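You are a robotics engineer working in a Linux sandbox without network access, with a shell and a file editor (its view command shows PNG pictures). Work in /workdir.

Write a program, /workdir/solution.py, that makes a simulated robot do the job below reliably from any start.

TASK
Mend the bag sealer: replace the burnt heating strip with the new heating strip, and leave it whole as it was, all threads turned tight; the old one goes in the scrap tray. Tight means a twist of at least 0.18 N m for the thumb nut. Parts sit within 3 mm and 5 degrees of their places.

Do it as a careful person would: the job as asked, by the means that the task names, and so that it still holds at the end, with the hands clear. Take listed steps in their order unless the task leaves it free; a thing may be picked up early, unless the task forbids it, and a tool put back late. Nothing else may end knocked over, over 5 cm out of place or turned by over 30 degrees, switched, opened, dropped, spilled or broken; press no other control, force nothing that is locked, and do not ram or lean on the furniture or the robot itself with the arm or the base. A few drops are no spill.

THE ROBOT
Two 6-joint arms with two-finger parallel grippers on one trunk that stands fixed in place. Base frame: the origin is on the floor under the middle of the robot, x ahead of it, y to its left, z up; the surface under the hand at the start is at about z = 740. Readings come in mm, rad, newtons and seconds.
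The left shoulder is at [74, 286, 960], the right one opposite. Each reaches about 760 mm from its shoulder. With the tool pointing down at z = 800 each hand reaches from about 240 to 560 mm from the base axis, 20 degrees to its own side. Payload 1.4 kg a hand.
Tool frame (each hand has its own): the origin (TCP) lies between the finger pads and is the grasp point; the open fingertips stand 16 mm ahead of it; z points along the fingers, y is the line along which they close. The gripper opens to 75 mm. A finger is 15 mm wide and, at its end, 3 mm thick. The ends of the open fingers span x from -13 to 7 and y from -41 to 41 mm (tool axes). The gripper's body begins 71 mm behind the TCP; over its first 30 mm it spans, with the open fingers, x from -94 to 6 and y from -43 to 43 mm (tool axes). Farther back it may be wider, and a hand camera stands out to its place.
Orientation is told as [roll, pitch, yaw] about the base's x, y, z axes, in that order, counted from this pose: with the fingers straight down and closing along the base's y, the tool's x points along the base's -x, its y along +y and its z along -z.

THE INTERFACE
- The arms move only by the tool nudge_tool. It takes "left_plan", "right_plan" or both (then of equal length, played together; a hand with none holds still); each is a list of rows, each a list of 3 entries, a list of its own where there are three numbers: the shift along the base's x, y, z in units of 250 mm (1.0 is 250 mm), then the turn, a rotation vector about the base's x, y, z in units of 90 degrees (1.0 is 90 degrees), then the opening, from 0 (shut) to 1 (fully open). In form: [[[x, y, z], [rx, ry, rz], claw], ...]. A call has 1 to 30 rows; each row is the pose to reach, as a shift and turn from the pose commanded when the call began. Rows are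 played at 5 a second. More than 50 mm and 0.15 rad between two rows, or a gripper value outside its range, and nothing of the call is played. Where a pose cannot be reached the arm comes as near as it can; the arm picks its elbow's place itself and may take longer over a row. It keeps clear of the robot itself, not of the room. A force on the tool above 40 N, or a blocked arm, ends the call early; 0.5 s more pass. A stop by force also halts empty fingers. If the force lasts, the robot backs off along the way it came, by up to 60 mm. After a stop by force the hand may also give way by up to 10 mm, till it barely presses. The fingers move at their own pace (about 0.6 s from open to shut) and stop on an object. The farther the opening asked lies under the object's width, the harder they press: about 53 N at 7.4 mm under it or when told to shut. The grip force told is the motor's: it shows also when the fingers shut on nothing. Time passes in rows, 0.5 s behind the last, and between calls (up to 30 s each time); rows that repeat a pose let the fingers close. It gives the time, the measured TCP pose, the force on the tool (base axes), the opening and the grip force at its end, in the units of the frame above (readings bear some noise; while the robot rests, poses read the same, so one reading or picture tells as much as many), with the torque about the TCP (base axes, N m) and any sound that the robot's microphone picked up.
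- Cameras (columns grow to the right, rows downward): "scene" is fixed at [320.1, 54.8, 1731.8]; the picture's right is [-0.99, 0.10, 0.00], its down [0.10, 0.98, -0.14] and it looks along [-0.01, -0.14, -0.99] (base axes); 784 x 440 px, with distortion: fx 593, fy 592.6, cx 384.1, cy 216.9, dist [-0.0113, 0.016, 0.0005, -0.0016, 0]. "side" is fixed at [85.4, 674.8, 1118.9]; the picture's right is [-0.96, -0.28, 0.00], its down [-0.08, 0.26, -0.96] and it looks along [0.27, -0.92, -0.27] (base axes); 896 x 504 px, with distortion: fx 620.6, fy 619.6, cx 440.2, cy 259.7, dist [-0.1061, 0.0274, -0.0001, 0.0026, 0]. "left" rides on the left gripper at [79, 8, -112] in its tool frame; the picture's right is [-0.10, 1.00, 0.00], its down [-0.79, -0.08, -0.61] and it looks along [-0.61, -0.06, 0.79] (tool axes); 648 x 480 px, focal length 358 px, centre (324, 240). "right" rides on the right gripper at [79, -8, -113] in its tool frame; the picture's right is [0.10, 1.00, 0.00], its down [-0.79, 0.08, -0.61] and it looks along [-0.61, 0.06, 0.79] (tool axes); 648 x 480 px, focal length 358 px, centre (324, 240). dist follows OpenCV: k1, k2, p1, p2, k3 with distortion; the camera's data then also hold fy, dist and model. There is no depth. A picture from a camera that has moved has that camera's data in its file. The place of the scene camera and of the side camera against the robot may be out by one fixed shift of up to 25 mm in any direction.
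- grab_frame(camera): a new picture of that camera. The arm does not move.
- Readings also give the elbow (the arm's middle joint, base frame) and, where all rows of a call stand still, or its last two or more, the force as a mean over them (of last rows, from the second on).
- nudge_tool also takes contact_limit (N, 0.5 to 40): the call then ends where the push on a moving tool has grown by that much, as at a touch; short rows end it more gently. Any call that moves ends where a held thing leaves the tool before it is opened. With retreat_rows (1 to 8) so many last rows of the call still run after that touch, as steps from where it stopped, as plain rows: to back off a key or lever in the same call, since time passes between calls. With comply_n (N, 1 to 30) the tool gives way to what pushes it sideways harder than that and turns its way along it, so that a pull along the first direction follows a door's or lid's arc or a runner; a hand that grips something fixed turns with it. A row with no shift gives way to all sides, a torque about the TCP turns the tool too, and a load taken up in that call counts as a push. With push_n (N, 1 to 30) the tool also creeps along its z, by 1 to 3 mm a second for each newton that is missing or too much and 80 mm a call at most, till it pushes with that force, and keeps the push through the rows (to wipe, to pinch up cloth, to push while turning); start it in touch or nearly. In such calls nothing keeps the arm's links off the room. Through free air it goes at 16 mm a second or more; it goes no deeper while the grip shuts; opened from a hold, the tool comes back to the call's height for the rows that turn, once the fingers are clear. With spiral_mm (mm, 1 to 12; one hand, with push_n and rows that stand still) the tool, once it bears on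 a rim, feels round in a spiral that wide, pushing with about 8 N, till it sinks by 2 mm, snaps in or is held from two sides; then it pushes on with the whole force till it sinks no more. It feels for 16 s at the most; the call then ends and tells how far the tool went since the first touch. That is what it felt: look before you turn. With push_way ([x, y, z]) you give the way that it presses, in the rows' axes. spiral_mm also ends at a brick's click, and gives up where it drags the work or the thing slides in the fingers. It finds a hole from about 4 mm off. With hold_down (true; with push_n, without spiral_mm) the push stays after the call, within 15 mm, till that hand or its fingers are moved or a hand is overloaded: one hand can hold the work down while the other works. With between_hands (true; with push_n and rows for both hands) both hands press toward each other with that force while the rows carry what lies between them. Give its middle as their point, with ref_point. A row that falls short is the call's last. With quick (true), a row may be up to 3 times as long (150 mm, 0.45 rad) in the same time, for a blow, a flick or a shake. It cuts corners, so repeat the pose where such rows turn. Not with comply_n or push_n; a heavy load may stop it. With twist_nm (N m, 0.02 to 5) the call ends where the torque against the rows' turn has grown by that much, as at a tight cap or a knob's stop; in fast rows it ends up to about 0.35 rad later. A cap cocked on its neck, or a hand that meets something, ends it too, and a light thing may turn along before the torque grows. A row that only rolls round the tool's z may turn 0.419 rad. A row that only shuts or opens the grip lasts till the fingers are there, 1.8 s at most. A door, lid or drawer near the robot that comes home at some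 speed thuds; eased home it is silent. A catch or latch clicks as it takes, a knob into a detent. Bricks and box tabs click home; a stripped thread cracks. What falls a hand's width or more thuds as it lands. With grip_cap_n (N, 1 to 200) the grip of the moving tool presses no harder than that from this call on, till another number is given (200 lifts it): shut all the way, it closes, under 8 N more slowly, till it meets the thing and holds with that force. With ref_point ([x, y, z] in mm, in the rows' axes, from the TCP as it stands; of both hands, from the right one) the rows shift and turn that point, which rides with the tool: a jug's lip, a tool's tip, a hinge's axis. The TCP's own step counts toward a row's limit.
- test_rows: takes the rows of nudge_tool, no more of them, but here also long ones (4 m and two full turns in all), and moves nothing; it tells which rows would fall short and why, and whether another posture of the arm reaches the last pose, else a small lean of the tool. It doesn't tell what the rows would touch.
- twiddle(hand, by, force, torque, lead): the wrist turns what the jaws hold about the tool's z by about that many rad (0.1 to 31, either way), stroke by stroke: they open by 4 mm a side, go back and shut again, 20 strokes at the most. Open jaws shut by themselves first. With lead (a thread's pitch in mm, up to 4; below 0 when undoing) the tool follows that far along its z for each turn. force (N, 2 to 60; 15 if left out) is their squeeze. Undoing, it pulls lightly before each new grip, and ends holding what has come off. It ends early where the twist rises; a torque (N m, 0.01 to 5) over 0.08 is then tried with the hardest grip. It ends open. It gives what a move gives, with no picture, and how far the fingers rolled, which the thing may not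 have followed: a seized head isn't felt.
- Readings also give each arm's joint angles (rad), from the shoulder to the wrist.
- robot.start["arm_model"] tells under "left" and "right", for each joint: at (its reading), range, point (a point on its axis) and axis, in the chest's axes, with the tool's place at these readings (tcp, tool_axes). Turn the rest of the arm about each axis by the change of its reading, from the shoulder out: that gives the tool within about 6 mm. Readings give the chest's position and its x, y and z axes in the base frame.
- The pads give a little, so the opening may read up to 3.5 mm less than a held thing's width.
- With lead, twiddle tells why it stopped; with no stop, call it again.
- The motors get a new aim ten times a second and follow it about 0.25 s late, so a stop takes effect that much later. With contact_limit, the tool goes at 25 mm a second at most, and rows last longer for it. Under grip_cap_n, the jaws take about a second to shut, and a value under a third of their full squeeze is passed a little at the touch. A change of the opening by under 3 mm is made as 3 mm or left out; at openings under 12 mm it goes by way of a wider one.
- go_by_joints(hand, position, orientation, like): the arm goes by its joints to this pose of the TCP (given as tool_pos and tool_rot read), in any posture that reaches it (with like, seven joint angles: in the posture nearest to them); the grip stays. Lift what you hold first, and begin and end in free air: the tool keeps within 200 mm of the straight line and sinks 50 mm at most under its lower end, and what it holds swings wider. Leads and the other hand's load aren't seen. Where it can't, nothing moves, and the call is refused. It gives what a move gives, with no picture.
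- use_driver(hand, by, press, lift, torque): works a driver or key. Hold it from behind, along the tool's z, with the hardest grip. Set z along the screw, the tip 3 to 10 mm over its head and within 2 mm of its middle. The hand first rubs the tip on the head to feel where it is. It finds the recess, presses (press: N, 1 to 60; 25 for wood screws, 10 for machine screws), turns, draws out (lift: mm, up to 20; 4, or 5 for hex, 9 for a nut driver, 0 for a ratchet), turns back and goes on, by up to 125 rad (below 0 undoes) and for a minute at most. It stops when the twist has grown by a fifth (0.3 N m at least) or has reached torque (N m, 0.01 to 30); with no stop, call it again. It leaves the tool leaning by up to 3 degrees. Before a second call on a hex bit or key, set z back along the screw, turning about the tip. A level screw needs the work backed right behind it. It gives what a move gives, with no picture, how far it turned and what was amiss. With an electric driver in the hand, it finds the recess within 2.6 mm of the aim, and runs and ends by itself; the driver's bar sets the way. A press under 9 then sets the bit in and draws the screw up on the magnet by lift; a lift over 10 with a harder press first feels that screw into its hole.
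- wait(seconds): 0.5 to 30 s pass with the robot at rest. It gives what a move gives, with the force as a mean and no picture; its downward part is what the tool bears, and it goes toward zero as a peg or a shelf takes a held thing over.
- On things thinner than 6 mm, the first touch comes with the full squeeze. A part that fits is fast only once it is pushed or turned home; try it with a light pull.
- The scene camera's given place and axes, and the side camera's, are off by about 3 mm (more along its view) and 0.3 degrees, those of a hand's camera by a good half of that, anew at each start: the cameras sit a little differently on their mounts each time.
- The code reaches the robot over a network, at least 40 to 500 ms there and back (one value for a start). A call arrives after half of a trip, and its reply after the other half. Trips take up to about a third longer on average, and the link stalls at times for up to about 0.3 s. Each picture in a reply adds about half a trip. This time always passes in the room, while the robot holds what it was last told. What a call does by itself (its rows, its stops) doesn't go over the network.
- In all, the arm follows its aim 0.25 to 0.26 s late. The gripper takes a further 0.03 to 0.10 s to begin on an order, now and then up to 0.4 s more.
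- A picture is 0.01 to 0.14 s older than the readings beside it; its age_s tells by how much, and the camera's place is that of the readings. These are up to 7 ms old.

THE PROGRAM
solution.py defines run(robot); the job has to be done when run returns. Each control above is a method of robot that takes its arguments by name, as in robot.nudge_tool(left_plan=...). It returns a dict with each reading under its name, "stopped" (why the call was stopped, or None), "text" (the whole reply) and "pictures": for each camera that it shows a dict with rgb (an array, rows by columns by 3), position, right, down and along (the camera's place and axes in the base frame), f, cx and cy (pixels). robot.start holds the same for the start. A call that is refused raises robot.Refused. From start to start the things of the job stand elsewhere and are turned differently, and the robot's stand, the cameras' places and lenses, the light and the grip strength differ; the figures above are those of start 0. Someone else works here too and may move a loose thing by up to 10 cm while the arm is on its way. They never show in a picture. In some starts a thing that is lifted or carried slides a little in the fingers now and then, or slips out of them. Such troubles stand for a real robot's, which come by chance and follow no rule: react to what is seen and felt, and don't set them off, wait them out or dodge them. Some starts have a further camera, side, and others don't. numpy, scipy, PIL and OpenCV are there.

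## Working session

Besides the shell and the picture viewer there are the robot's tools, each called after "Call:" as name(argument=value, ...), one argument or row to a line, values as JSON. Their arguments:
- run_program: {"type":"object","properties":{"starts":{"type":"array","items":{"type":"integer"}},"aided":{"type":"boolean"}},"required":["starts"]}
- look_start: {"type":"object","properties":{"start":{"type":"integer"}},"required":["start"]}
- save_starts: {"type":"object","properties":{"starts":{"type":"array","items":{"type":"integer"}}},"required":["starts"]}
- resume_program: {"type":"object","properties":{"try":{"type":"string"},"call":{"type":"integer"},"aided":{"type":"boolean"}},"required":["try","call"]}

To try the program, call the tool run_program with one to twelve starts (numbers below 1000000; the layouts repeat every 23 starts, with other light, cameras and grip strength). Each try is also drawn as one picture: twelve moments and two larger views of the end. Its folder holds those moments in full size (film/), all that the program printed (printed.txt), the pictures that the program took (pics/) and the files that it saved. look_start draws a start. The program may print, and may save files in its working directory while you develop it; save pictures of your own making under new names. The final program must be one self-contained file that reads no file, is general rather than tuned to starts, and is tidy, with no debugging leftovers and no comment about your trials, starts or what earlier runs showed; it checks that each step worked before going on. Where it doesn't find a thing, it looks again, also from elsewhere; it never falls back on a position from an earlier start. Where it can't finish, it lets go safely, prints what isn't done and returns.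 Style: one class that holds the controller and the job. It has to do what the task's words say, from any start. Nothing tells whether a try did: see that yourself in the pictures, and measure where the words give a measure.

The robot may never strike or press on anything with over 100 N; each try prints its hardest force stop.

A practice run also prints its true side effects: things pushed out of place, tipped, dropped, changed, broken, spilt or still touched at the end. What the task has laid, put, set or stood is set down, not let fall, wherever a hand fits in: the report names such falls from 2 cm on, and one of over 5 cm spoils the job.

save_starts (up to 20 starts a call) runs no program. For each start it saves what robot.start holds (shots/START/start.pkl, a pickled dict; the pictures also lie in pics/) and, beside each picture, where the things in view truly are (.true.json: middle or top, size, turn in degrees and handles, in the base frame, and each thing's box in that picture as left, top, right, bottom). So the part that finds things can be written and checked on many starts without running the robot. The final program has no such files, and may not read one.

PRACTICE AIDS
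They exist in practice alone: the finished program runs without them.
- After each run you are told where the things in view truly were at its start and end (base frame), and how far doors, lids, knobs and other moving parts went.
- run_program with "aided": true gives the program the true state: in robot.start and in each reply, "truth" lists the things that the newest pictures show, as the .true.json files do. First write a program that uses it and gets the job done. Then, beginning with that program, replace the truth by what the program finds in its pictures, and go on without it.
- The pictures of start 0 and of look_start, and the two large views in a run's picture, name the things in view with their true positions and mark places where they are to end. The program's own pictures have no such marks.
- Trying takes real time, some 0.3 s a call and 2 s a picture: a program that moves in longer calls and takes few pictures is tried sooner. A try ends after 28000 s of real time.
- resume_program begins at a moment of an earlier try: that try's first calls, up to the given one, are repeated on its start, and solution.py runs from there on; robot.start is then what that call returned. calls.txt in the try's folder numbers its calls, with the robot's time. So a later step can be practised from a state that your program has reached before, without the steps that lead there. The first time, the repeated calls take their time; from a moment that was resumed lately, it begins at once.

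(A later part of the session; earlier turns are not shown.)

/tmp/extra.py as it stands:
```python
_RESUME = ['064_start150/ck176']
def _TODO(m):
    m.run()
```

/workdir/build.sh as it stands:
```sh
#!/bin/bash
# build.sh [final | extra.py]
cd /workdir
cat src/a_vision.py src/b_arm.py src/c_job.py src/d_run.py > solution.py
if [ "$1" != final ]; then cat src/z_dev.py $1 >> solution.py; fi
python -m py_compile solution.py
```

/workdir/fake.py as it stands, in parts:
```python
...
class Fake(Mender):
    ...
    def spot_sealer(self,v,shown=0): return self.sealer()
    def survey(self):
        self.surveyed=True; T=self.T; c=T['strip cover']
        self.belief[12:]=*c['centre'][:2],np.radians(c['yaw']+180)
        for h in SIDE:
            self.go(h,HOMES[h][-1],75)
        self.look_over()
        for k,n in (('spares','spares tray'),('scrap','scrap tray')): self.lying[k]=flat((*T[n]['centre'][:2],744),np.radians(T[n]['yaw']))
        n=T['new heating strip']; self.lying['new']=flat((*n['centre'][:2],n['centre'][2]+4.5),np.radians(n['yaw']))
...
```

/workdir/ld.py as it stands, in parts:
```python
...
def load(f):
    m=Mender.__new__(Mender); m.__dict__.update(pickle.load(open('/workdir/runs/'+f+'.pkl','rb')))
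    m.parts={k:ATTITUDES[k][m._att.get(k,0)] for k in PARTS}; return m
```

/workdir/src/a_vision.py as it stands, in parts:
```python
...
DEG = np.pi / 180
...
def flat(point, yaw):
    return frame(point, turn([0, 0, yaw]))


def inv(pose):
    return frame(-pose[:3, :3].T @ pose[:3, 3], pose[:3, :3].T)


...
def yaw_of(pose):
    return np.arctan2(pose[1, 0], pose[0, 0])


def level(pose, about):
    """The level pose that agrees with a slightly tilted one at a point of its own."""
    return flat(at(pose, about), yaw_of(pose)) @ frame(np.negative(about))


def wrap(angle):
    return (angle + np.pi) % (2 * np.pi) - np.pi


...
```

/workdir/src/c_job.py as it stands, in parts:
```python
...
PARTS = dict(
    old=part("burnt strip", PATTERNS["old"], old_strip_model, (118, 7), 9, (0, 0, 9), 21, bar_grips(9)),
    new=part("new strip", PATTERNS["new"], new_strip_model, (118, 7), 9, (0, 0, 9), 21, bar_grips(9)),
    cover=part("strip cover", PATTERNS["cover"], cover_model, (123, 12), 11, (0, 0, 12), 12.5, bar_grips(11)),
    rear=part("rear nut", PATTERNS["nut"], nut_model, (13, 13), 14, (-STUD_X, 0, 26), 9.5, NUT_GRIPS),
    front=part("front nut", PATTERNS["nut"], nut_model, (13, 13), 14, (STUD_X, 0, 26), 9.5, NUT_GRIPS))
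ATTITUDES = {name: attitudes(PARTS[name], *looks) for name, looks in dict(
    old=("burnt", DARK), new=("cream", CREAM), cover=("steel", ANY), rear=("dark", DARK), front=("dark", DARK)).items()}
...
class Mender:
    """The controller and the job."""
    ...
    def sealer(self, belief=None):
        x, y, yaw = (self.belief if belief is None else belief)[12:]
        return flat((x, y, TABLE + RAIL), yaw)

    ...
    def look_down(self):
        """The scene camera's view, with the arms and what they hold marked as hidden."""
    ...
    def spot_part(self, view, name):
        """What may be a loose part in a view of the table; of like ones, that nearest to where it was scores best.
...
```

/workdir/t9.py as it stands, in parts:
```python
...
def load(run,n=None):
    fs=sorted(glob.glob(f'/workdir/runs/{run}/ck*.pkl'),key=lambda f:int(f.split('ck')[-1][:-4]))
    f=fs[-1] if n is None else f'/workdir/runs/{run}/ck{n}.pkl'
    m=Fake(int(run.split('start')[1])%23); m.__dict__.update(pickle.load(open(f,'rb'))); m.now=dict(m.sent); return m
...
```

```bash
cd /workdir && cut -c1-260 runs/073_start216/log.txt | sed -n '/> approach new/,/SETBACK/p' | head -24; cat src/b_arm.py | sed -n 1,126p; cat mont.py
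```

```text
  32.5 #22 > approach new
  38.1 #23   nudge r n3 d[ 0. -0.  0.] r[ 0.  0. -0.]  -> [236.4, -339.5, 990.0] F[0.0, 0.5, -0.4] M[-0.02, -0.02, 0.0] w24.8 0N 
  41.7 #24   nudge r n14 d[ -50.6  126.8 -200.8] r[20.6 17.5 88.6]  -> [184.3, -214.0, 793.4] F[0.3, -0.1, -0.4] M[-0.02, -0.03, -0.03] w24.8 0N 
  41.7 #25   locate 13 new_strip_model span 8 share 0.94 vis 0.61 chg [-0.86  2.91 -0.68 -0.2   0.36  0.48] sd [0.23 0.33 0.75 0.53 0.51 0.23]
  43.2 #26   nudge r n3 d[ -1.8   0.6 -19.2] r[-0.2 -0.2  0.6]  -> [182.0, -213.2, 773.5] F[0.0, 0.2, -0.8] M[-0.02, 0.0, 0.01] w24.8 0N 
  44.9 #27   nudge r n5 d[  0.3  -0.1 -13.7] r[-0.4 -0.  -0. ] {'contact_limit': 15} -> [182.2, -213.1, 762.6] F[0.3, 1.0, 5.3] M[0.03, -0.06, -0.01] w24.4 0N 
  45.9 #28   nudge r n2 d[-0.  -0.  -2.5] r[-0.  0.  0.] {'contact_limit': 15} -> [182.1, -212.9, 762.5] F[0.2, 0.5, 7.7] M[0.06, -0.11, 0.03] w24.4 0N 
  46.9 #29   nudge r n2 d[-0.  -0.  -2.4] r[-0.  0.  0.] {'contact_limit': 15} -> [182.5, -212.8, 762.4] F[1.3, 1.3, 9.4] M[0.09, -0.15, 0.01] w24.4 0N 
  47.9 #30   nudge r n2 d[-0. -0. -1.] r[-0.  0. -0.]  -> [183.4, -212.1, 761.6] F[1.3, 0.3, 9.8] M[0.1, -0.09, 0.04] w21.2 0N 
  49.0 #31   nudge r n2 d[-0. -0. -1.] r[-0.  0. -0.]  -> [184.2, -212.0, 761.0] F[4.0, 1.6, 9.6] M[0.11, -0.07, -0.06] w18.4 2N 
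  50.0 #32   nudge r n2 d[-0. -0. -1.] r[-0.  0. -0.]  -> [180.8, -213.5, 761.0] F[2.1, 1.9, 11.4] M[0.06, 0.08, -0.02] w16.0 2N 
  51.0 #33   nudge r n2 d[-0. -0. -1.] r[-0.  0. -0.]  -> [180.9, -213.4, 760.8] F[2.2, 1.3, 11.8] M[0.05, 0.08, 0.01] w15.2 13N 
  52.4 #34   nudge r n3 d[ 0. -0.  0.] r[-0.  0. -0.]  -> [174.9, -216.9, 764.8] F[1.1, 1.1, 11.1] M[0.05, 0.04, -0.03] w0.0 37N 
  52.4 #34 !! SETBACK park the fingers missed the new strip


# ---------------------------------------------------------------- the arms

SIDE = {"left": 1, "right": -1}
OTHER = {"left": "right", "right": "left"}
TIP = np.array([2.0, 0.0, 16.0])          # the middle between the fingertips, in the tool frame
DOWN = np.diag([-1.0, 1.0, -1.0])
BODY = [(np.eye(4), (-200, -600, 600), (160, 600, 839))] + [
    (frame((60, 300 * side, 0)), (-50, -60, 0), (70, 60, 1020)) for side in (1, -1)]
STAND = (168, 862), (158, TABLE)          # x and z of the upper and lower front edge of the robot's stand


def hand_pose(tip, yaw, lean=0.0, tilt=0.0):
    """The tool with its fingertips at a point; they lean away from the camera and tilt sideways (degrees)."""
    axes = turn([0, 0, yaw]) @ turn([tilt * DEG, 0, 0]) @ turn([0, -lean * DEG, 0]) @ DOWN
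    return frame(tip, axes) @ frame(-TIP)


def raised(pose, height):
    return frame(height * UP) @ pose


def step_to(start, goal):
    """The shift and the turn, along and about the base's axes, from one pose to another."""
    return np.r_[goal[:3, 3] - start[:3, 3], turn_of(goal[:3, :3] @ start[:3, :3].T)]


def stepped(pose, step):
    return frame(pose[:3, 3] + step[:3], turn(step[3:]) @ pose[:3, :3])


def between(start, goal, pace=35.0):
    """Poses on the straight way from one pose to another."""
    step = step_to(start, goal)
    count = max(1, int(np.ceil(max(np.linalg.norm(step[:3]) / pace, np.linalg.norm(step[3:]) / 0.13))))
    return [stepped(start, step * i / count) for i in range(1, count + 1)]


def random_poses(hand, count, seed):
    """Tool poses scattered over the near part of the table."""
    draws = np.random.default_rng(seed).uniform((180, -50, 800, -1.7, -5), (380, 520, 980, 1.7, 25), (count, 5))
    return [hand_pose((x, y * SIDE[hand], z), yaw + np.arctan2((y - 300) * SIDE[hand], x - 60), lean)
            for x, y, z, yaw, lean in draws]


def detour(start, goal, is_free, targets):
    """The stops on a free way to a goal, or None: a tree grows from each end toward the targets, till they meet."""
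    def grow(tree, target):
        path = min(tree, key=lambda path: np.linalg.norm((path[-1] - target) * (70, 70, 70, 1)))
        poses = between(path[-1], target, 15)
        free = list(takewhile(is_free, poses))
        tree += [path + [pose] for pose in free[::-3]]
        return path + free[-1:], len(free) == len(poses)

    def shortened(stops):
        if len(stops) < 3:
            return stops[1:]
        skip = next((k for k in range(len(stops) - 1, 1, -1) if all(map(is_free, between(stops[0], stops[k], 15)))), 1)
        return [stops[skip]] + shortened(stops[skip:])

    trees = [[start]], [[goal]]
    for count, target in enumerate(targets):
        first, _ = grow(trees[count % 2], target)
        second, met = grow(trees[1 - count % 2], first[-1])
        if met:
            return shortened((first + second[-2::-1])[::-1 if count % 2 else 1])
    return None


def linkage(hand, pose):
    """The arm at a tool pose: a point on each joint's axis, the axes, and about how many mm it keeps off its limits."""
    x, z = pose[:3, 0], pose[:3, 2]
    base, wrist = np.array([60.0, 300 * SIDE[hand], 960]), at(pose, (-43.8, 0, -166.4))
    out, across, _ = turn([0, 0, np.arctan2(*(wrist - base)[1::-1])]).T
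    pitch = np.arctan2(z @ out, z[2]) % (2 * np.pi)
    shoulder, crook = base + 20 * out, wrist - 74 * (np.sin(pitch) * out + np.cos(pitch) * UP)
    stretch = np.linalg.norm(crook - shoulder)
    knee = np.arccos(np.clip((stretch ** 2 - 264 ** 2 - 252.2 ** 2) / (2 * 264 * 252.2), -1, 1))
    upper = (np.arctan2((crook - shoulder) @ out, crook[2] - 960)
             - np.arctan2(252.2 * np.sin(knee), 264 + 252.2 * np.cos(knee)))
    elbow = shoulder + 264 * (np.sin(upper) * out + np.cos(upper) * UP)
    sway = np.cos(pitch) * out - np.sin(pitch) * UP
    roll = np.arctan2(-sway @ pose[:3, 1], sway @ x)
    angles = 2.7 - knee, 1.46 - abs(pitch - upper - knee - 0.24), np.arccos(abs(z @ across)) - 0.15, 1.97 - abs(roll)
    ease = min(503 - stretch, 200 * min(angles))
    return np.array([base, shoulder, elbow, crook, wrist, wrist]), np.array([UP, across, across, across, sway, z]), ease


def bend(hand, pose, offsets):
    """What takes a pose as the motors read it to the true one, when the joints are off by these angles."""
    points, axes, _ = linkage(hand, pose)
    whole = np.eye(4)
    for point, axis, angle in zip(points, axes, offsets):
        swing = turn(axis * angle)
        whole = whole @ frame(point - swing @ point, swing)
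    return whole


def behind_stand(eye, rays):
    """Which rays from a camera run into the robot's stand before they reach the table."""
    slope = rays[..., 0] / np.maximum(-rays[..., 2], 1e-6)
    return np.any([eye[0] + slope * max(0, eye[2] - z) < x for x, z in STAND], axis=0)


def arm_balls(hand, pose, opening):
    """Balls (x, y, z, radius) that fill the hand and the arm."""
    finger = np.array([(2, -2, 10, 5), (0, 4, -12, 9), (-25, 2, -14, 7), (0, 12, -32, 11), (-48, 5, -32, 9),
                       (0, 21, -52, 13), (-45, 14, -55, 13), (-84, 6, -55, 12)], float) + (0, opening / 2, 0, 0)
    half = np.vstack([finger, (0, 31, -80, 18), (-84, 31, -80, 18)])
    balls = np.vstack([half, half * (1, -1, 1, 1), (79, 0, -112, 34), (35, 0, -112, 15), (-44, 0, -110, 40)])
    balls[:, :3] = at(pose, balls[:, :3])
    (_, _, elbow, crook, wrist, _), axes, _ = linkage(hand, pose)
    links = [wrist, wrist - 45 * axes[4], crook - 25 * axes[4], *np.linspace(crook, elbow, 4, endpoint=False)]
    return np.vstack([balls, np.column_stack([links, np.full(len(links), 42.0)])])


def gap(balls, blocks):
    """The least distance between balls and blocks (pose, low corner, high corner); one for each set of balls."""
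    least = np.inf
    for pose, low, high in blocks:
        local = at(inv(pose), balls[..., :3])
        out = np.maximum(low - local, local - high)
        apart = np.linalg.norm(np.maximum(out, 0), axis=-1) + np.minimum(out.max(-1), 0) - balls[..., 3]
        least = np.minimum(least, apart.min(-1))
    return least
import sys,cv2,numpy as np
def mont(files,cols,out,scale=1.0):
    ims=[cv2.imread(f) if isinstance(f,str) else f for f in files]
    h=max(i.shape[0] for i in ims); w=max(i.shape[1] for i in ims)
    rows=(len(ims)+cols-1)//cols
    M=np.zeros((rows*h,cols*w,3),np.uint8)
    for k,i in enumerate(ims):
        M[k//cols*h:k//cols*h+i.shape[0],k%cols*w:k%cols*w+i.shape[1]]=i
    if scale!=1: M=cv2.resize(M,None,fx=scale,fy=scale,interpolation=cv2.INTER_AREA if scale<1 else cv2.INTER_CUBIC)
    cv2.imwrite(out,M)
if __name__=='__main__':
    mont(sys.argv[4:],int(sys.argv[2]),sys.argv[1],float(sys.argv[3]))
```

```bash
cd /workdir && sed -n 155,230p runs/072_start219/calls.txt | tr '\n' ';'; cat res.sh
```

```text
155 416.8 s grab_frame;156 419.0 s nudge_tool;157 419.2 s grab_frame;158 421.8 s nudge_tool;159 422.0 s grab_frame;160 424.2 s nudge_tool;161 424.4 s grab_frame;162 426.6 s nudge_tool;163 426.8 s grab_frame;164 430.9 s nudge_tool;165 432.7 s nudge_tool;166 432.9 s grab_frame;167 435.1 s nudge_tool;168 435.3 s grab_frame;169 437.2 s nudge_tool;170 437.5 s grab_frame;171 439.6 s nudge_tool;172 439.9 s grab_frame;173 442.3 s nudge_tool;174 444.7 s nudge_tool;175 444.9 s grab_frame;176 454.5 s nudge_tool;177 454.7 s grab_frame;178 459.7 s nudge_tool;179 460.1 s grab_frame;180 462.3 s nudge_tool;181 462.6 s grab_frame;182 464.0 s nudge_tool;183 466.5 s nudge_tool;184 468.1 s nudge_tool;185 469.6 s nudge_tool;186 471.2 s nudge_tool;187 471.4 s grab_frame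;188 477.0 s nudge_tool;189 477.2 s grab_frame;190 477.6 s grab_frame;191 478.0 s grab_frame;192 489.9 s grab_frame;193 491.6 s nudge_tool;194 491.8 s grab_frame;195 494.2 s nudge_tool;196 494.4 s grab_frame;197 496.6 s nudge_tool;198 496.8 s grab_frame;199 499.3 s nudge_tool;200 499.6 s grab_frame;201 501.7 s nudge_tool;202 501.9 s grab_frame;203 504.1 s nudge_tool;204 504.3 s grab_frame;205 508.4 s nudge_tool;206 510.2 s nudge_tool;207 510.5 s grab_frame;208 512.6 s nudge_tool;209 512.8 s grab_frame;210 514.9 s nudge_tool;211 515.2 s grab_frame;212 517.3 s nudge_tool;213 517.5 s grab_frame;214 519.8 s nudge_tool;215 522.2 s nudge_tool;216 522.4 s grab_frame;217 526.3 s nudge_tool;218 526.5 s grab_frame;219 528.1 s nudge_tool;220 530.1 s nudge_tool;221 531.6 s nudge_tool;222 533.2 s nudge_tool;223 534.7 s nudge_tool;224 535.0 s grab_frame;225 538.9 s nudge_tool;226 539.1 s grab_frame;227 539.5 s grab_frame;228 539.9 s grab_frame;229 552.2 s grab_frame;230 553.9 s nudge_tool;#!/bin/bash
# res.sh "'015_start4/ck149', ..." 'python body using m'   -> builds solution.py for resume_program
cd /workdir
{ echo "_RESUME = [$1]"; echo "def _TODO(m):"; echo "$2" | sed 's/^/    /'; } > /tmp/extra.py
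./build.sh /tmp/extra.py
```

```bash
cd /workdir && P=runs/072_start219/pics; python3 mont.py v/m.png 3 0.6 $P/165_scene.png $P/171_right.png $P/173_right.png $P/180_scene.png $P/215_right.png $P/217_right.png; ls $P | sed -n 120,400p | grep png | tr '\n' ' '; sed -n 125,155p runs/072_start219/calls.txt | tr '\n' ';'
```

```text
245_right.png 247_right.png 250_right.png 253_right.png 255_right.png 261_scene.png 263_scene.png 264_left.png 265_right.png 266_scene.png 268_left.png 270_left.png 272_left.png 274_left.png 276_left.png 278_left.png 281_right.png 283_right.png 285_right.png 287_right.png 291_right.png 293_right.png 300_scene.png 302_scene.png 303_left.png 304_right.png 305_scene.png 307_left.png 309_left.png 311_left.png 313_left.png 315_left.png 317_left.png 320_right.png 322_right.png 324_right.png 326_right.png 329_right.png 332_right.png 338_scene.png 340_scene.png 341_left.png 342_right.png 343_scene.png 345_left.png 347_left.png 349_left.png 351_left.png 353_left.png 355_left.png 358_right.png 360_right.png 362_right.png 364_right.png 369_left.png 371_left.png 377_scene.png 379_scene.png 380_left.png 381_right.png 382_scene.png 384_left.png 386_left.png 388_left.png 390_left.png 392_left.png 394_left.png 397_right.png 399_right.png 401_right.png 403_right.png 407_left.png 410_left.png 412_left.png 125 352.1 s nudge_tool;126 352.3 s grab_frame;127 354.0 s nudge_tool;128 355.7 s nudge_tool;129 357.3 s nudge_tool;130 360.4 s nudge_tool;131 363.3 s nudge_tool;132 363.6 s grab_frame;133 367.1 s nudge_tool;134 367.3 s grab_frame;135 367.7 s grab_frame;136 368.1 s grab_frame;137 382.4 s nudge_tool;138 382.7 s grab_frame;139 386.5 s nudge_tool;140 386.7 s grab_frame;141 388.3 s nudge_tool;142 390.3 s nudge_tool;143 391.8 s nudge_tool;144 393.4 s nudge_tool;145 394.9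 s nudge_tool;146 395.1 s grab_frame;147 399.2 s nudge_tool;148 399.5 s grab_frame;149 399.8 s grab_frame;150 400.2 s grab_frame;151 412.3 s grab_frame;152 414.0 s nudge_tool;153 414.3 s grab_frame;154 416.6 s nudge_tool;155 416.8 s grab_frame;
```

View /workdir/v/m.png

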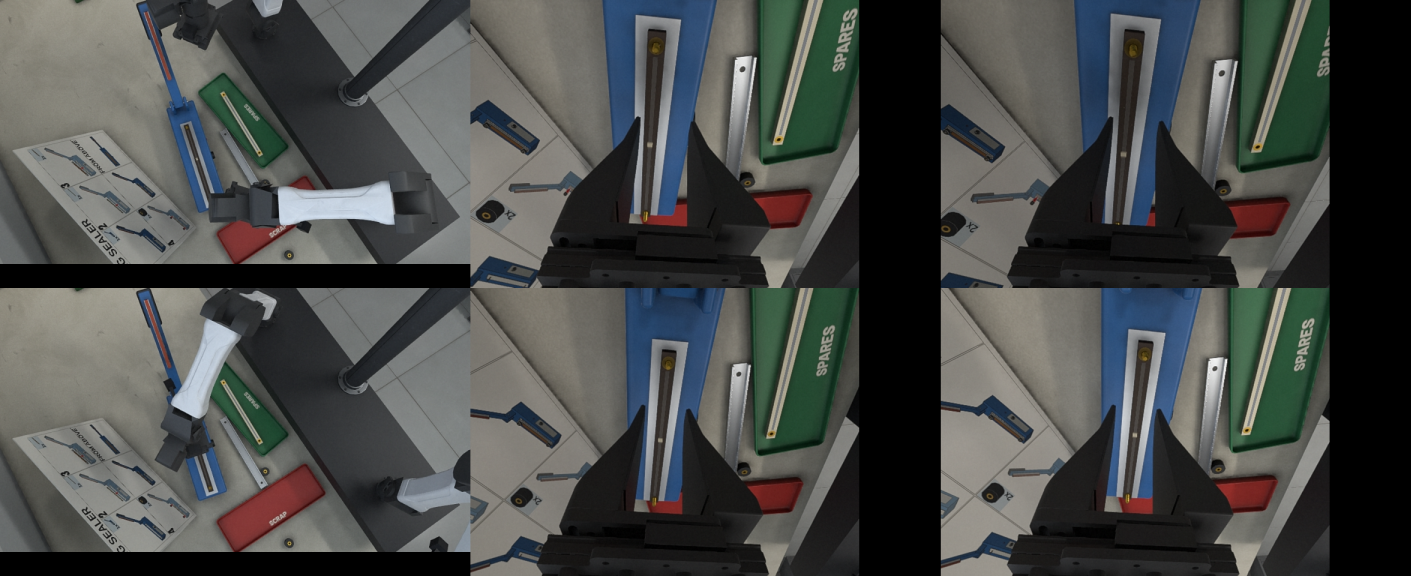

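```bash
cd /workdir && ls runs/073_start216/pics | grep png | head -24 | tr '\n' ' '; P=runs/073_start216; python3 mont.py v/m.png 2 1.0 $P/fit013.jpg $P/pics/000_side.png $P/fit016.jpg $P/film/$(ls $P/film | sed -n 3p) 2>&1 | tail -1; cat fake.py
```

```text
000_left.png 000_right.png 000_scene.png 000_side.png 003_scene.png 005_left.png 006_right.png 007_scene.png 008_left.png 009_right.png 011_left.png 014_left.png 018_right.png 021_right.png 024_scene.png 025_left.png 026_right.png 030_right.png 045_scene.png 047_scene.png 048_left.png 049_right.png 050_scene.png 051_scene.png """Dry run of the planning with a kinematic stand-in for the robot (dev only)."""
import sys, pickle, json, glob, time, numpy as np
from types import SimpleNamespace as NS
src=''.join(open('/workdir/src/'+f).read() for f in ('a_vision.py','b_arm.py','c_job.py','d_run.py'))
S=NS(); G={'L':lambda *a:0,'tw':lambda *a:0}; exec(compile(src,'sol','exec'),G); globals().update(G)
def truth(s):
    d={}
    for f in glob.glob(f'/workdir/shots/{s}/**/*.true.json',recursive=True):
        for t in json.load(open(f))['things']:
            if 'centre' in t: d.setdefault(t['name'],t)
    return d
class Fake(Mender):
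    def __init__(self,s):
        st=pickle.load(open(f'/workdir/shots/{s}/start.pkl','rb')); self.now={}
        self.state=st
        self.now={h:Mender.reading(self,h) for h in SIDE}
        Mender.__init__(self,NS(start=st,grab_frame=self.grab)); self.T=truth(s); self.notes=[]; self.rows=0
    def reading(self,h): return self.now[h]
    def play(self,hand,poses,openings=None,touching=False,**o):
        openings=np.broadcast_to(self.opening[hand] if openings is None else openings,len(poses)); self.opening[hand]=float(openings[-1])
        for p in poses:
            if linkage(hand,p)[2]<-8: self.notes.append('LIMIT%.0f'%linkage(hand,p)[2]); break
        lf=self.T.get('bag sealer leaflet',dict(centre=(2000,0),yaw=-90,size=(0,0))); Q=flat((*lf['centre'][:2],740),np.radians(lf['yaw'])); Q=Q@flat((0,0,0),np.pi*(Q[0,1]<0))
        blk=[(Q@frame((0,-lf['size'][1]/2,0),turn([-28*DEG,0,0])),(-210,0,0),(210,20,300))]
        self.leaf=min(getattr(self,'leaf',999),min(gap(arm_balls(hand,p,30),blk) for p in poses[::2]+poses[-1:]))
        o=arm_balls(OTHER[hand],self.now[OTHER[hand]],75)
        for p in poses[::2]+poses[-1:] if self.surveyed and 'new' in self.lying|self.fitted else []:
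            a=arm_balls(hand,p,40); self.apart=min(self.apart,(np.linalg.norm(a[:,None,:3]-o[None,:,:3],axis=2)-a[:,None,3]-o[None,:,3]).min())
        self.now[hand]=self.sent[hand]=poses[-1]; self.rows+=len(poses)+3.5
        self.state=dict(self.state); self.state[hand+'_finger_force']=0; self.state[f'{hand}_grip_width']=max(self.opening[hand],self.width)
    width=24; apart=999
    def grasp(self,name,hand,pose): self.width=2*PARTS[name].half[1]-1; Mender.grasp(self,name,hand,pose); self.width=24; self.notes.append(f'{name}:{hand[0]}{np.degrees(np.arccos(-self.tool(hand)[2,2])):.0f}')
    def check_grip(self): pass
    def glance(self): pass
    def other_views(self,moving): return []
    def shut_on(self,thing,hand): self.set_fingers(hand,0); return True
    def look(self,hand): return Mender.look(self,hand) if sys._getframe(1).f_code.co_name in ('look_over','<listcomp>') else None
    def see_sealer(self,v,span=8): return self.sealer()
    def see_part(self,v,name,guess): return guess
    def see_held(self,v): return True
    def comes_off(self,name,hand,pose):
        if 'old' in self.fitted: self.hold(name,hand,pose); del self.fitted[name]; return True
    def moment(self,hand): return 1.0*any(self.fitted.get(n)==0 and n not in self.tight for n in NUTS)
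    def check_seat(self,*a): pass
    def is_seated(self,*a): return True
    def tray_moved(self,n): return False
    def find_things(self): self.go_home()
    def plan_turning(self,name):
        p=Mender.plan_turning(self,name); 0; return p
    def put(self,pose,tray=None): self.notes.append('->(%.0f,%.0f)'%(*pose[:2,3],)); Mender.put(self,pose)
    def grab(self,camera):
        p=dict(self.robot.start['pictures'][camera]); p['rgb']=np.full_like(p['rgb'],150)
        if camera!='scene':
            T=self.now[camera]@self.camera[camera]; p.update(position=T[:3,3],right=T[:3,0],down=T[:3,1],along=T[:3,2])
        return dict(pictures={camera:p})
    def spot_sealer(self,v,shown=0): return self.sealer()
    def survey(self):
        self.surveyed=True; T=self.T; c=T['strip cover']
        self.belief[12:]=*c['centre'][:2],np.radians(c['yaw']+180)
        for h in SIDE:
            self.go(h,HOMES[h][-1],75)
        self.look_over()
        for k,n in (('spares','spares tray'),('scrap','scrap tray')): self.lying[k]=flat((*T[n]['centre'][:2],744),np.radians(T[n]['yaw']))
        n=T['new heating strip']; self.lying['new']=flat((*n['centre'][:2],n['centre'][2]+4.5),np.radians(n['yaw']))
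if __name__=='__main__':
    for s in (map(int,sys.argv[1:]) if sys.argv[1:] else range(23)):
        m=Fake(s); t=time.process_time()
        try: m.run(); r='ok'
        except Setback as e: r='SETBACK '+str(e)
        print(s,r,' '.join(m.notes),'t%.0f cpu%.0f leaf%.0f apart%.0f'%(m.rows*.2,time.process_time()-t,m.leaf,m.apart),flush=True)
```

View /workdir/v/m.png

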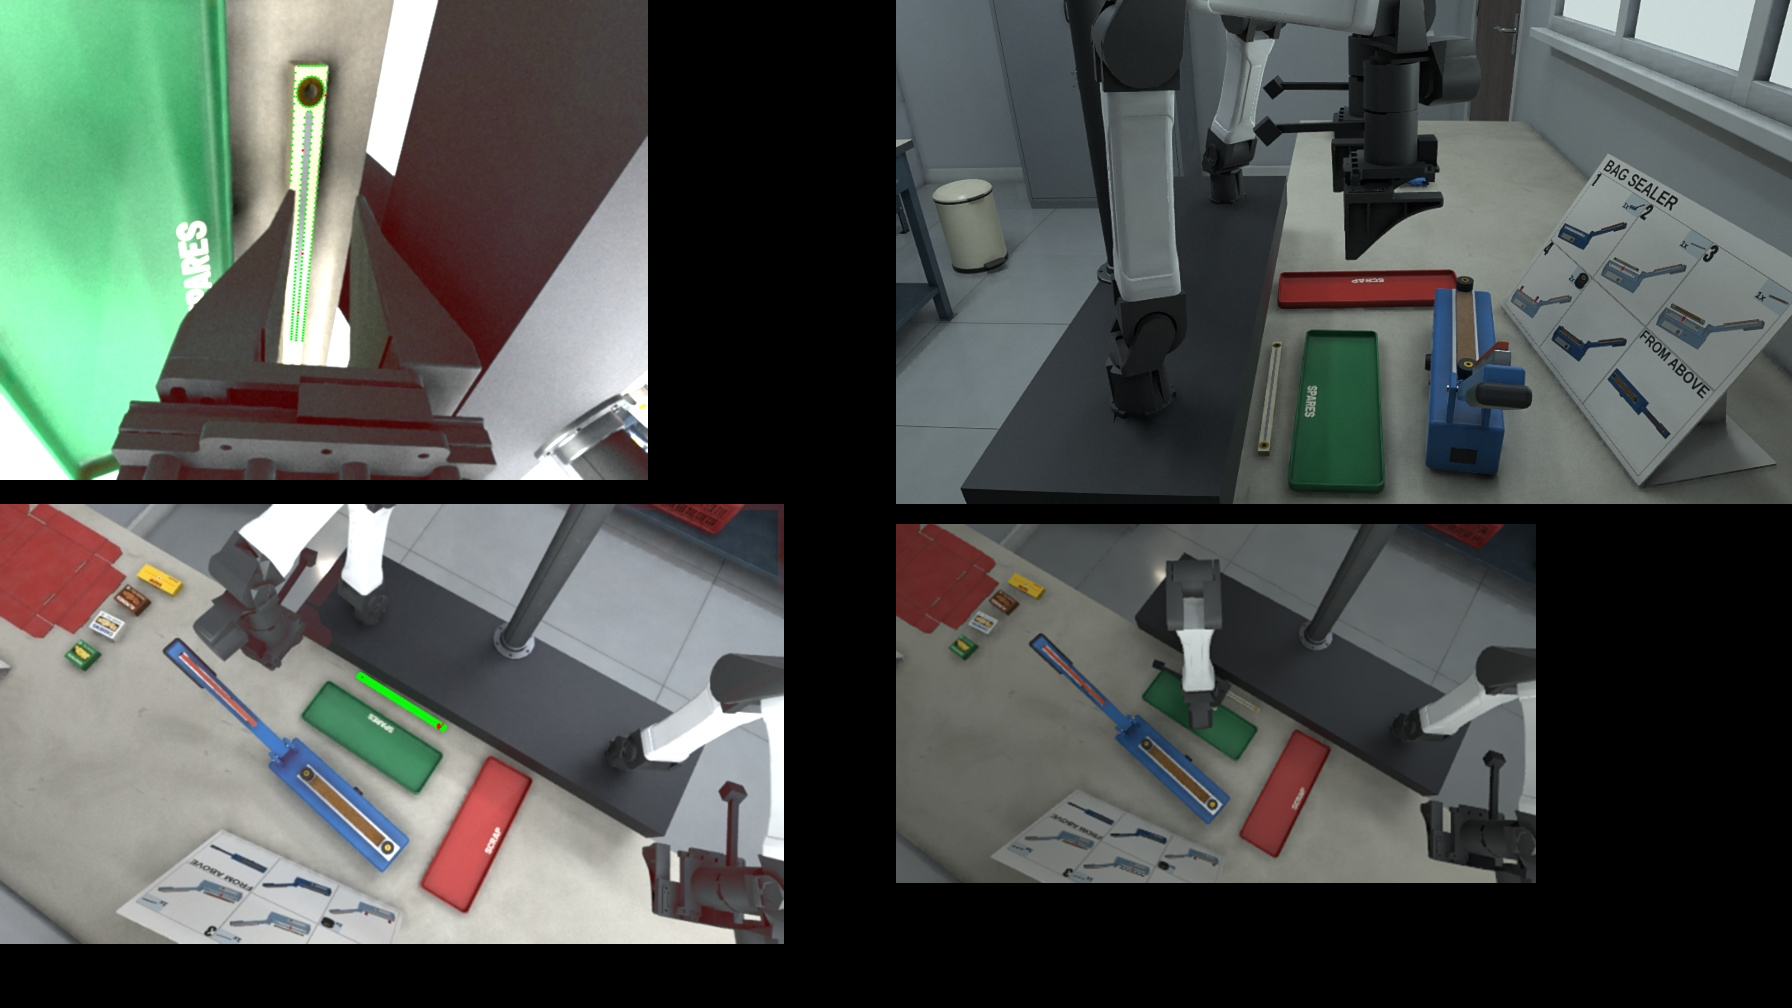

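```bash
cd /workdir && for d in runs/0[3-7]*_start*; do s=${d##*start}; if [ $((s % 23)) = 9 ] && [ -f $d/log.txt ]; then echo "$d $(grep -c . $d/log.txt) $(grep -m3 Setback $d/printed.txt | tr '\n' ' ' | cut -c1-150)"; sed -n '/> approach new/,/> lift\|SETBACK/p' $d/log.txt | sed -n '1,/> lift\|SETBACK/p' | grep nudge | tail -3 | sed 's/.*->//' | cut -c1-100; fi; done 2>/dev/null | tail -60
```

```text
runs/033_start55 371 Setback: DROPPED the front. Setback: the front nut isn't to be seen. Setback: the front nut isn't to be seen. 
 [182.0, -207.5, 760.2] F[0.2, 1.0, 3.2] M[0.02, 0.02, 0.03] w16.3 0N 
 [182.2, -207.2, 760.1] F[1.0, 0.4, 5.6] M[0.03, 0.05, 0.06] w14.8 13N 
 [182.1, -207.3, 760.1] F[1.0, 1.3, 5.8] M[0.07, -0.05, 0.04] w14.4 49N 
runs/035_start78 626 
 [182.3, -207.5, 760.1] F[0.3, 0.2, 5.0] M[0.02, -0.01, 0.03] w15.6 2N 
 [182.3, -207.4, 760.1] F[0.9, -0.2, 7.2] M[0.05, 0.0, 0.08] w14.6 21N 
 [182.4, -207.6, 760.2] F[0.9, 1.2, 8.2] M[0.07, -0.09, 0.01] w14.2 51N 
runs/038_start55 336 
runs/040_start55 59 Setback the front nut isn't where it seemed to be Setback the front nut isn't where it seemed to be 
runs/042_start55 112 Setback no free way for the left hand Setback the front nut slipped out of the fingers 
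runs/050_start101 628 
 [181.3, -208.8, 760.3] F[0.2, 0.6, 2.6] M[-0.01, -0.01, 0.0] w16.0 0N 
 [181.5, -208.7, 760.1] F[0.8, -0.5, 5.4] M[-0.01, -0.03, 0.01] w14.8 14N 
 [181.8, -208.6, 761.0] F[1.3, 0.4, 6.8] M[0.03, -0.04, -0.01] w13.9 48N 
runs/058_start124 613 Setback: the new strip isn't to be seen. 
 [183.7, -211.5, 760.7] F[0.8, 1.2, 6.4] M[-0.01, -0.11, 0.01] w15.9 0N 
 [183.6, -211.4, 760.6] F[2.2, 1.2, 6.4] M[0.02, 0.04, 0.01] w14.9 15N 
 [183.3, -211.1, 760.6] F[2.1, 1.0, 8.3] M[0.03, -0.03, 0.02] w14.4 46N 
runs/061_start124 36 
runs/061_start23009 21 
runs/061_start23055 23 
runs/061_start23101 23 
runs/061_start23239 23 
runs/061_start23331 23 
runs/061_start23423 23 
runs/061_start23446 35 
runs/062_start147 729 Setback: the strip cover isn't down on both studs. 
 [179.7, -214.4, 760.9] F[-0.8, 0.1, 2.3] M[0.01, 0.01, 0.0] w15.8 2N 
 [179.5, -214.3, 760.9] F[0.3, 0.5, 3.7] M[-0.02, -0.04, -0.03] w14.8 21N 
 [179.5, -214.4, 761.4] F[1.4, 0.0, 5.8] M[-0.01, -0.03, -0.04] w14.0 52N 
runs/066_start170 849 Setback: the burnt strip slipped out of the fingers. Setback: no free way for the right hand. Setback: the burnt strip isn't where it was. 
 [183.8, -211.8, 760.4] F[2.6, 1.3, 14.2] M[0.13, -0.17, -0.03] w17.6 0N 
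 [184.6, -212.1, 760.1] F[3.2, 1.5, 15.5] M[0.04, -0.03, 0.05] w14.8 20N 
 [184.3, -211.8, 760.1] F[2.9, 2.0, 14.3] M[0.09, -0.03, 0.06] w14.3 52N 
runs/068_start193 800 Setback: the new strip isn't where it was. Setback: the new strip slipped out of the fingers. 
 [235.8, -340.0, 990.0] F[-0.6, -0.2, -0.6] M[0.0, 0.01, 0.01] w25.1 0N 
 [184.5, -210.3, 789.6] F[-0.8, 0.2, -0.6] M[0.01, -0.01, 0.0] w25.1 0N 
runs/073_start216 216 Setback: the fingers missed the new strip. Setback: no place to put the new strip down. Setback: no place to put the new strip down. 
 [180.8, -213.5, 761.0] F[2.1, 1.9, 11.4] M[0.06, 0.08, -0.02] w16.0 2N 
 [180.9, -213.4, 760.8] F[2.2, 1.3, 11.8] M[0.05, 0.08, 0.01] w15.2 13N 
 [174.9, -216.9, 764.8] F[1.1, 1.1, 11.1] M[0.05, 0.04, -0.03] w0.0 37N 
```

```bash
cd /workdir && cat > t40.py <<'EOF'
import sys, json, cv2
from fake import *
def pic(f):
    d=json.load(open(f+'.json')); d={k:(np.array(v) if isinstance(v,list) else v) for k,v in d.items()}; d['rgb']=cv2.imread(f+'.png')[...,::-1].copy(); return d
def pp(T): return '%s %s' % (T[:3, 3].round(1), (Rotation.from_matrix(T[:3, :3]).as_euler('xyz') / DEG).round(1))
if __name__=='__main__':
    m=Fake(12); m.survey(); R='runs/072_start219/pics/'
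    m.fitted={'old':0.}; m.stray='cover'
    m.lying['front']=flat((352,288,754),0); m.lying['rear']=flat((297,81,754),0)
    for f in ('167_scene','182_scene','225_scene'):
        p=pic(R+f); m.robot.grab_frame=lambda camera:dict(pictures={camera:p})
        m.correction=np.eye(4); v=m.look_down(); seen=Mender.spot_sealer(m,v); v.pose=m.sealer()@inv(level(seen,(0,0,0)))@v.pose
        m.last['cover']=flat((380,-40,860),-1.7)
        for x in m.spot_part(v,'cover'): print(f,[a is x.thing for a in ATTITUDES['cover']].index(True),pp(x.pose),x.sure,round(x.score,2), 'share',round(x.score-0.3*(x.thing is PARTS['cover'])+0.12*np.log(10+np.linalg.norm((x.pose-m.last['cover'])[:2,3])),2))
EOF
python3 t40.py; sed -n '/^def search/,/^def [a-z_]*(.*$/p' src/a_vision.py | head -50; sed -n '/^def slab/,/^def /p;/^def contour_model/,/^def /p' src/a_vision.py
```

```text
167_scene 1 [326.7  -5.6 764. ] [-0.   0.  87.8] False 0.03 share 0.55
167_scene 1 [315.9  -4.8 764. ] [-0.  -0.  87.9] False -0.05 share 0.48
167_scene 1 [476.5 -68.2 764. ] [ 0.  0. 76.] False -0.14 share 0.43
167_scene 1 [423.4 -62.2 838.9] [-0.   0.  76.1] True 0.43 share 0.92
167_scene 1 [446. -68. 839.] [-0.  -0.  76.9] True 0.16 share 0.69
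167_scene 1 [430.6 -33.3 839. ] [-0.   0.  76.2] False 0.05 share 0.54
167_scene 2 [320.6  -4.8 750.9] [ 0.  -0.  87.8] True 0.28 share 0.81
167_scene 2 [318.2 -76.  750.9] [ 0.  0. 88.] False -0.02 share 0.51
167_scene 2 [416.4 -60.5 826. ] [-0.  0. 76.] False -0.08 share 0.4
182_scene 1 [326.7  -5.5 764. ] [-0.   0.  87.8] True 0.04 share 0.56
182_scene 1 [315.9  -4.7 764. ] [-0.  -0.  87.9] False -0.02 share 0.51
182_scene 1 [476.5 -68.5 764. ] [-0.  0. 76.] False -0.17 share 0.39
182_scene 1 [423.3 -62.1 839. ] [-0.   0.  76.2] True 0.42 share 0.91
182_scene 1 [445.9 -68.  839. ] [-0.  -0.  76.9] True 0.15 share 0.68
182_scene 1 [430.8 -32.4 839. ] [-0.   0.  76.1] False 0.03 share 0.52
182_scene 2 [320.6  -4.8 750.9] [ 0.  -0.  87.9] True 0.3 share 0.82
182_scene 2 [318.1 -75.9 750.9] [ 0.  0. 88.] False -0.05 share 0.47
225_scene 1 [326.7  -5.6 764. ] [-0.   0.  87.8] True 0.05 share 0.57
225_scene 1 [320.4  -5.1 764. ] [-0.   0.  84.8] False -0.03 share 0.5
225_scene 1 [423.4 -62.3 838.9] [-0.   0.  76.1] True 0.43 share 0.91
225_scene 1 [445.9 -68.1 839. ] [-0.  -0.  76.9] True 0.15 share 0.68
225_scene 1 [430.2 -33.1 839. ] [-0.   0.  76.4] False 0.04 share 0.53
225_scene 2 [320.6  -4.9 750.9] [ 0.  -0.  87.9] True 0.3 share 0.82
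225_scene 2 [318.4 -68.3 750.9] [ 0.  0. 88.] False -0.06 share 0.46
def search(view, pattern, height, middle, half, yaws):
    """The few places where a flat pattern fits well, the best one first."""
    cell, size = pattern.cell, pattern.size // pattern.cell * pattern.cell
    places, maps, seen = top_view(view, height, middle[:2], np.add(half, size), cell)
    seen = seen.astype(np.float32)
    u, v = np.meshgrid(*[np.arange(-size, size + 1e-6, cell)] * 2, indexing="ij")
    tried = []
    for yaw in yaws:
        x, y = u * np.cos(yaw) + v * np.sin(yaw), v * np.cos(yaw) - u * np.sin(yaw)
        score = 0
        for name, weight, zone in pattern.zones:
            inside = zone(x, y).astype(np.float32)
            there, shown = (cv2.matchTemplate(image, inside / inside.sum(), cv2.TM_CCORR)
                            for image in (maps[name] * seen, seen))
            score = score + weight * (there + 0.1 * (weight < 0)) / (shown + 0.1) * 1.1
        peaks = (score > 0.3) & (score == cv2.dilate(score, np.ones((5, 5), np.uint8)))
        tried += [(score[i, j], flat(places[i + len(u) // 2, j + len(u) // 2], yaw))
                  for i, j in np.argwhere(peaks)[np.argsort(-score[peaks])[:20]]]
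    return distinct(tried, np.zeros(3), (20, 10, 1))


def patch(a, b, x0=0):
def slab(colour, a, b, rim, cell):
    """The pattern of a rectangle of one colour. A pattern's zones are (colour, weight, which x, y)."""
    return SimpleNamespace(cell=cell, size=np.hypot(a, b) + 2 * rim, zones=[
        (colour, 1, patch(a, b)), (colour, -0.7, border(patch(a, b + cell), patch(a, b + rim))),
        (colour, -0.3, border(patch(a + cell, b), patch(a + 2 * rim, b)))])


PATTERNS = dict(
    sealer=SimpleNamespace(cell=4, size=190, zones=[
        ("blue", 0.7, border(patch(140, 17), patch(130, 32))), ("blue", 0.3, patch(28, 25, -157)),
        ("blue", -0.7, patch(126, 15)), ("blue", -0.3, patch(12, 40, 152))]),
    spares=slab("green", 160, 55, 16, 4), scrap=slab("red", 160, 55, 16, 4),
    new=slab("cream", 118, 6, 12, 2.5), old=slab("burnt", 118, 6, 12, 2.5), cover=slab("brown", 92, 11, 12, 3),
    nut=SimpleNamespace(cell=1.5, size=30, zones=[
        ("dark", 0.7, border(disc(7), disc(12))), ("brass", 0.3, disc(5)), ("dark", -0.8, border(disc(19), disc(28)))]))


# ---------------------------------------------------------------- models of edges
#
# An edge sample is (point, tangent, colour, radius of a rounded edge). Seen from the camera, the
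# inside lies on the left of the tangent. A model takes the camera's place in the thing's frame
# and lists (edge samples, convex bodies that may hide them).

def line(start, end, colour, step=3.0, radius=0.0):
def contour_model(corners, colour):
    """The bare outline of a convex body."""
    def model(eye):
        rays = (corners - eye)[:, :2] / np.maximum(eye[2] - corners[:, 2:], 1.0)
        path = corners[cv2.convexHull(rays.astype(np.float32), returnPoints=False)[:, 0]]
        return [(np.vstack([line(start, end, colour, max(1.3, np.linalg.norm(end - start) / 80))
                            for start, end in zip(path, np.roll(path, -1, axis=0))]), [])]
    return model


def sealer_model(bar, nuts, untouched):
```

```bash
cd /workdir && cat > t41.py <<'EOF'
"""false matches of a fallen part in saved overviews (true places hidden)"""
import sys, re
from fake import *
from t40 import pp
def cases():
    out=[]
    for lg in sorted(glob.glob('runs/0[5-7]*_start*/log.txt')):
        seen=set()
        for n in re.findall(r'CHECKPOINT regroup (\d+)',open(lg).read()):
            f=lg[:-7]+f'ck{n}.pkl'
            try: d=pickle.load(open(f,'rb'))
            except Exception: continue
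            key=tuple(sorted(d['fitted']))
            if key in seen or not d['surveyed']: continue
            seen.add(key); out.append(f)
    return out
def load(f):
    m=Mender.__new__(Mender); m.__dict__.update(pickle.load(open(f,'rb'))); m.parts={k:ATTITUDES[k][m._att[k]] for k in PARTS}; return m
if __name__=='__main__':
    cs=cases(); k,n=int(sys.argv[1]),int(sys.argv[2]); res=[]
    for f in cs[k::n]:
        m=load(f); m.searched=[]
        for name in ('cover','new','old','front'):
            if name not in m.lying: continue
            m.stray=name; m.last={}
            for x in m.spot_part(m.overviews[0],name):
                att=[a is x.thing for a in ATTITUDES[name]].index(True); share=x.score-0.3*(att==0)+0.12*np.log(10)
                loc=inv(m.sealer())@x.pose
                res.append((f,name,att,share,loc[:3,3],np.degrees(wrap(2*yaw_of(loc))/2),x.pose,tuple(sorted(m.fitted))))
    pickle.dump(res,open(f'/tmp/fm{k}.pkl','wb')); print(len(cs),len(res))
EOF
(python3 t41.py 0 2 > /tmp/a0 2>&1 & python3 t41.py 1 2 > /tmp/a1 2>&1; wait; cat /tmp/a0 /tmp/a1)
```

```text
38 213
38 215
```

```bash
cd /workdir && cat > t42.py <<'EOF'
import pickle,numpy as np
np.set_printoptions(suppress=True)
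R=pickle.load(open('/tmp/fm0.pkl','rb'))+pickle.load(open('/tmp/fm1.pkl','rb'))
for r in sorted(R,key=lambda r:(r[1],r[2],-r[3])):
    if r[3]>(0.6 if r[1]!='front' else .62): print(r[0][5:-4],r[1],r[2],'%.2f'%r[3],r[4].round(0),'%.0f'%r[5],r[6][:3,3].round(0),''.join(x[0] for x in r[7]))
EOF
python3 t42.py | awk '{k=$2$3; c[k]++; if (c[k]<=14) print} END{for(k in c) print k,c[k]}'
```

```text
066_start165/ck136 cover 1 0.95 [ 3. 11. 22.] -0 [438. -19. 839.] o
062_start147/ck274 cover 1 0.95 [  0. -12.  22.] 0 [ 455. -103.  839.] n
066_start170/ck176 cover 1 0.94 [ -1. -11.  22.] 0 [ 454. -107.  839.] 
066_start165/ck136 cover 1 0.93 [  3. -10.  22.] 0 [458. -22. 839.] o
062_start144/ck151 cover 1 0.90 [10. 28. 22.] 0 [441. -84. 839.] 
070_start5/ck175 cover 1 0.89 [ 3. 11. 22.] -0 [434. -16. 839.] 
062_start140/ck195 cover 1 0.88 [  3. -11.  22.] 0 [464. -48. 839.] n
066_start165/ck136 cover 1 0.86 [18. 11. 22.] -0 [439.  -4. 839.] o
062_start140/ck195 cover 1 0.85 [ 3.  8. 22.] -0 [444. -49. 839.] n
062_start147/ck274 cover 1 0.85 [ 1. 10. 22.] -0 [ 433. -100.  839.] n
062_start139/ck275 cover 1 0.79 [ 3. 11. 22.] 0 [461. -44. 839.] n
066_start170/ck176 cover 1 0.76 [ 31. -11.  22.] 0 [459. -76. 839.] 
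066_start169/ck210 cover 1 0.74 [ 1.  1. 33.] -0 [460. -15. 850.] n
065_start150/ck188 cover 1 0.74 [  3. -11.  22.] 0 [454. -65. 839.] n
062_start139/ck275 cover 2 0.93 [ 4.  5. 20.] 0 [467. -44. 837.] n
066_start165/ck136 cover 2 0.92 [ 3.  5. 15.] 0 [444. -20. 832.] o
062_start147/ck274 cover 2 0.80 [ 0.  4. 20.] -0 [ 440. -101.  837.] n
070_start5/ck175 cover 2 0.79 [3. 5. 9.] -0 [440. -16. 826.] 
066_start170/ck176 cover 2 0.73 [-2. -5.  9.] 0 [ 448. -107.  826.] 
056_start120/ck26 cover 2 0.72 [ 3. -5. 20.] 0 [449. -18. 837.] o
055_start120/ck26 cover 2 0.67 [ 3. -5. 20.] -0 [449. -18. 837.] o
064_start159/ck168 cover 2 0.66 [2. 5. 9.] -0 [473. -76. 826.] 
073_start219/ck71 front 1 0.68 [  29. -164.  -51.] -51 [610. -74. 766.] cor
067_start180/ck166 front 1 0.68 [-360.  256.  -51.] 89 [ 144. -515.  766.] 
070_start8/ck269 front 1 0.68 [-455.  233.  -51.] 72 [ 375. -524.  766.] cn
062_start144/ck151 front 2 0.71 [-231.  100.  -52.] -75 [ 308. -298.  765.] 
070_start8/ck269 front 2 0.63 [-457.  239.  -63.] 73 [ 369. -528.  754.] cn
062_start144/ck151 front 2 0.62 [-221.  104.  -47.] -75 [ 307. -287.  770.] 
070_start5/ck175 new 1 0.84 [ 8. 12. 12.] -0 [432. -12. 829.] 
066_start165/ck136 new 1 0.83 [-5. 13. 25.] 0 [435. -27. 842.] o
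058_start125/ck207 new 1 0.81 [ 8. -9. 12.] -0 [ 494. -136.  829.] 
070_start5/ck175 new 1 0.77 [  8. -12.  12.] 0 [457. -12. 829.] 
066_start170/ck176 new 1 0.73 [ 4.  9. 21.] -0 [ 435. -100.  838.] 
073_start216/ck41 new 1 0.69 [  9. -13.  27.] 0 [460. -97. 844.] cfor
068_start193/ck30 new 1 0.69 [ -7. -13.  12.] -0 [ 455. -112.  829.] cfor
058_start125/ck207 new 1 0.68 [ 7. 12. 12.] -0 [ 473. -138.  829.] 
073_start219/ck71 new 1 0.61 [ 8. 13. 20.] 0 [433. -55. 837.] cor
058_start125/ck207 new 2 0.87 [ 8. -8.  7.] 0 [ 493. -136.  824.] 
066_start165/ck136 new 2 0.86 [ 8. -8. 29.] -0 [457. -16. 846.] o
070_start5/ck175 new 2 0.83 [ 8. 10.  7.] 0 [435. -12. 824.] 
066_start170/ck176 new 2 0.82 [ -7. -10.   7.] 0 [ 452. -113.  824.] 
066_start165/ck136 new 2 0.77 [ 0. 11. 29.] 0 [438. -22. 846.] o
070_start5/ck175 new 2 0.72 [-4. -9. 14.] -0 [454. -23. 831.] 
073_start216/ck41 new 2 0.68 [  8. -10.  23.] -0 [457. -98. 840.] cfor
068_start193/ck30 new 2 0.64 [ -8. -12.  24.] 1 [ 454. -113.  841.] cfor
070_start17/ck219 old 0 0.85 [-2.  3. 18.] -0 [449.  10. 835.] n
066_start169/ck210 old 0 0.77 [ 1. -3. 18.] 0 [465. -14. 835.] n
067_start180/ck166 old 0 0.63 [-42. 213. -58.] 11 [ 243. -210.  759.] 
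067_start180/ck166 old 1 0.85 [-41. 215. -59.] 11 [ 241. -209.  758.] 
070_start17/ck219 old 1 0.81 [-2.  6. 23.] -0 [446.   9. 840.] n
062_start147/ck274 old 1 0.75 [179. 106. -63.] -79 [365.  91. 754.] n
058_start131/ck188 old 1 0.72 [ 82. 229. -63.] -16 [203. -97. 754.] n
070_start17/ck219 old 1 0.71 [199.  11. -63.] 75 [416. 209. 754.] n
068_start189/ck170 old 1 0.70 [111. 299. -63.] -1 [142.  88. 754.] 
062_start140/ck195 old 1 0.70 [239.  18. -63.] -74 [424. 186. 754.] n
065_start150/ck188 old 1 0.69 [-55. -44. -63.] -0 [ 473. -128.  754.] n
069_start199/ck262 old 1 0.68 [-41. 225. -63.] 9 [ 187. -154.  754.] cn
066_start170/ck176 old 1 0.67 [180.  98. -63.] -79 [373.  88. 754.] 
067_start179/ck218 old 1 0.67 [305.  97. -63.] 84 [309.  86. 754.] cn
064_start151/ck202 old 1 0.67 [-48.  56. -11.] -0 [ 429. -138.  806.] n
067_start177/ck281 old 1 0.66 [200.  -5. -63.] 77 [374.  97. 754.] cfn
062_start143/ck168 old 1 0.65 [236.  22. -63.] 86 [419. 216. 754.] 
070_start17/ck219 old 2 0.87 [-2.  3. 18.] -0 [449.   9. 835.] n
067_start180/ck166 old 2 0.67 [-38. 214. -58.] 11 [ 242. -206.  759.] 
066_start169/ck210 old 2 0.66 [ 0. -3. 18.] 0 [465. -14. 835.] n
057_start112/ck26 old 2 0.66 [-28. 234. -68.] -10 [ 296. -176.  749.] cfn
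068_start187/ck154 old 2 0.65 [ 104. -118.  -68.] 9 [600. -17. 749.] 
064_start148/ck314 old 2 0.63 [ -6. 243. -59.] -6 [ 243. -166.  758.] cfn
old0 3
front1 3
old1 23
front2 3
old2 6
cover1 48
cover2 8
new1 9
new2 8
```

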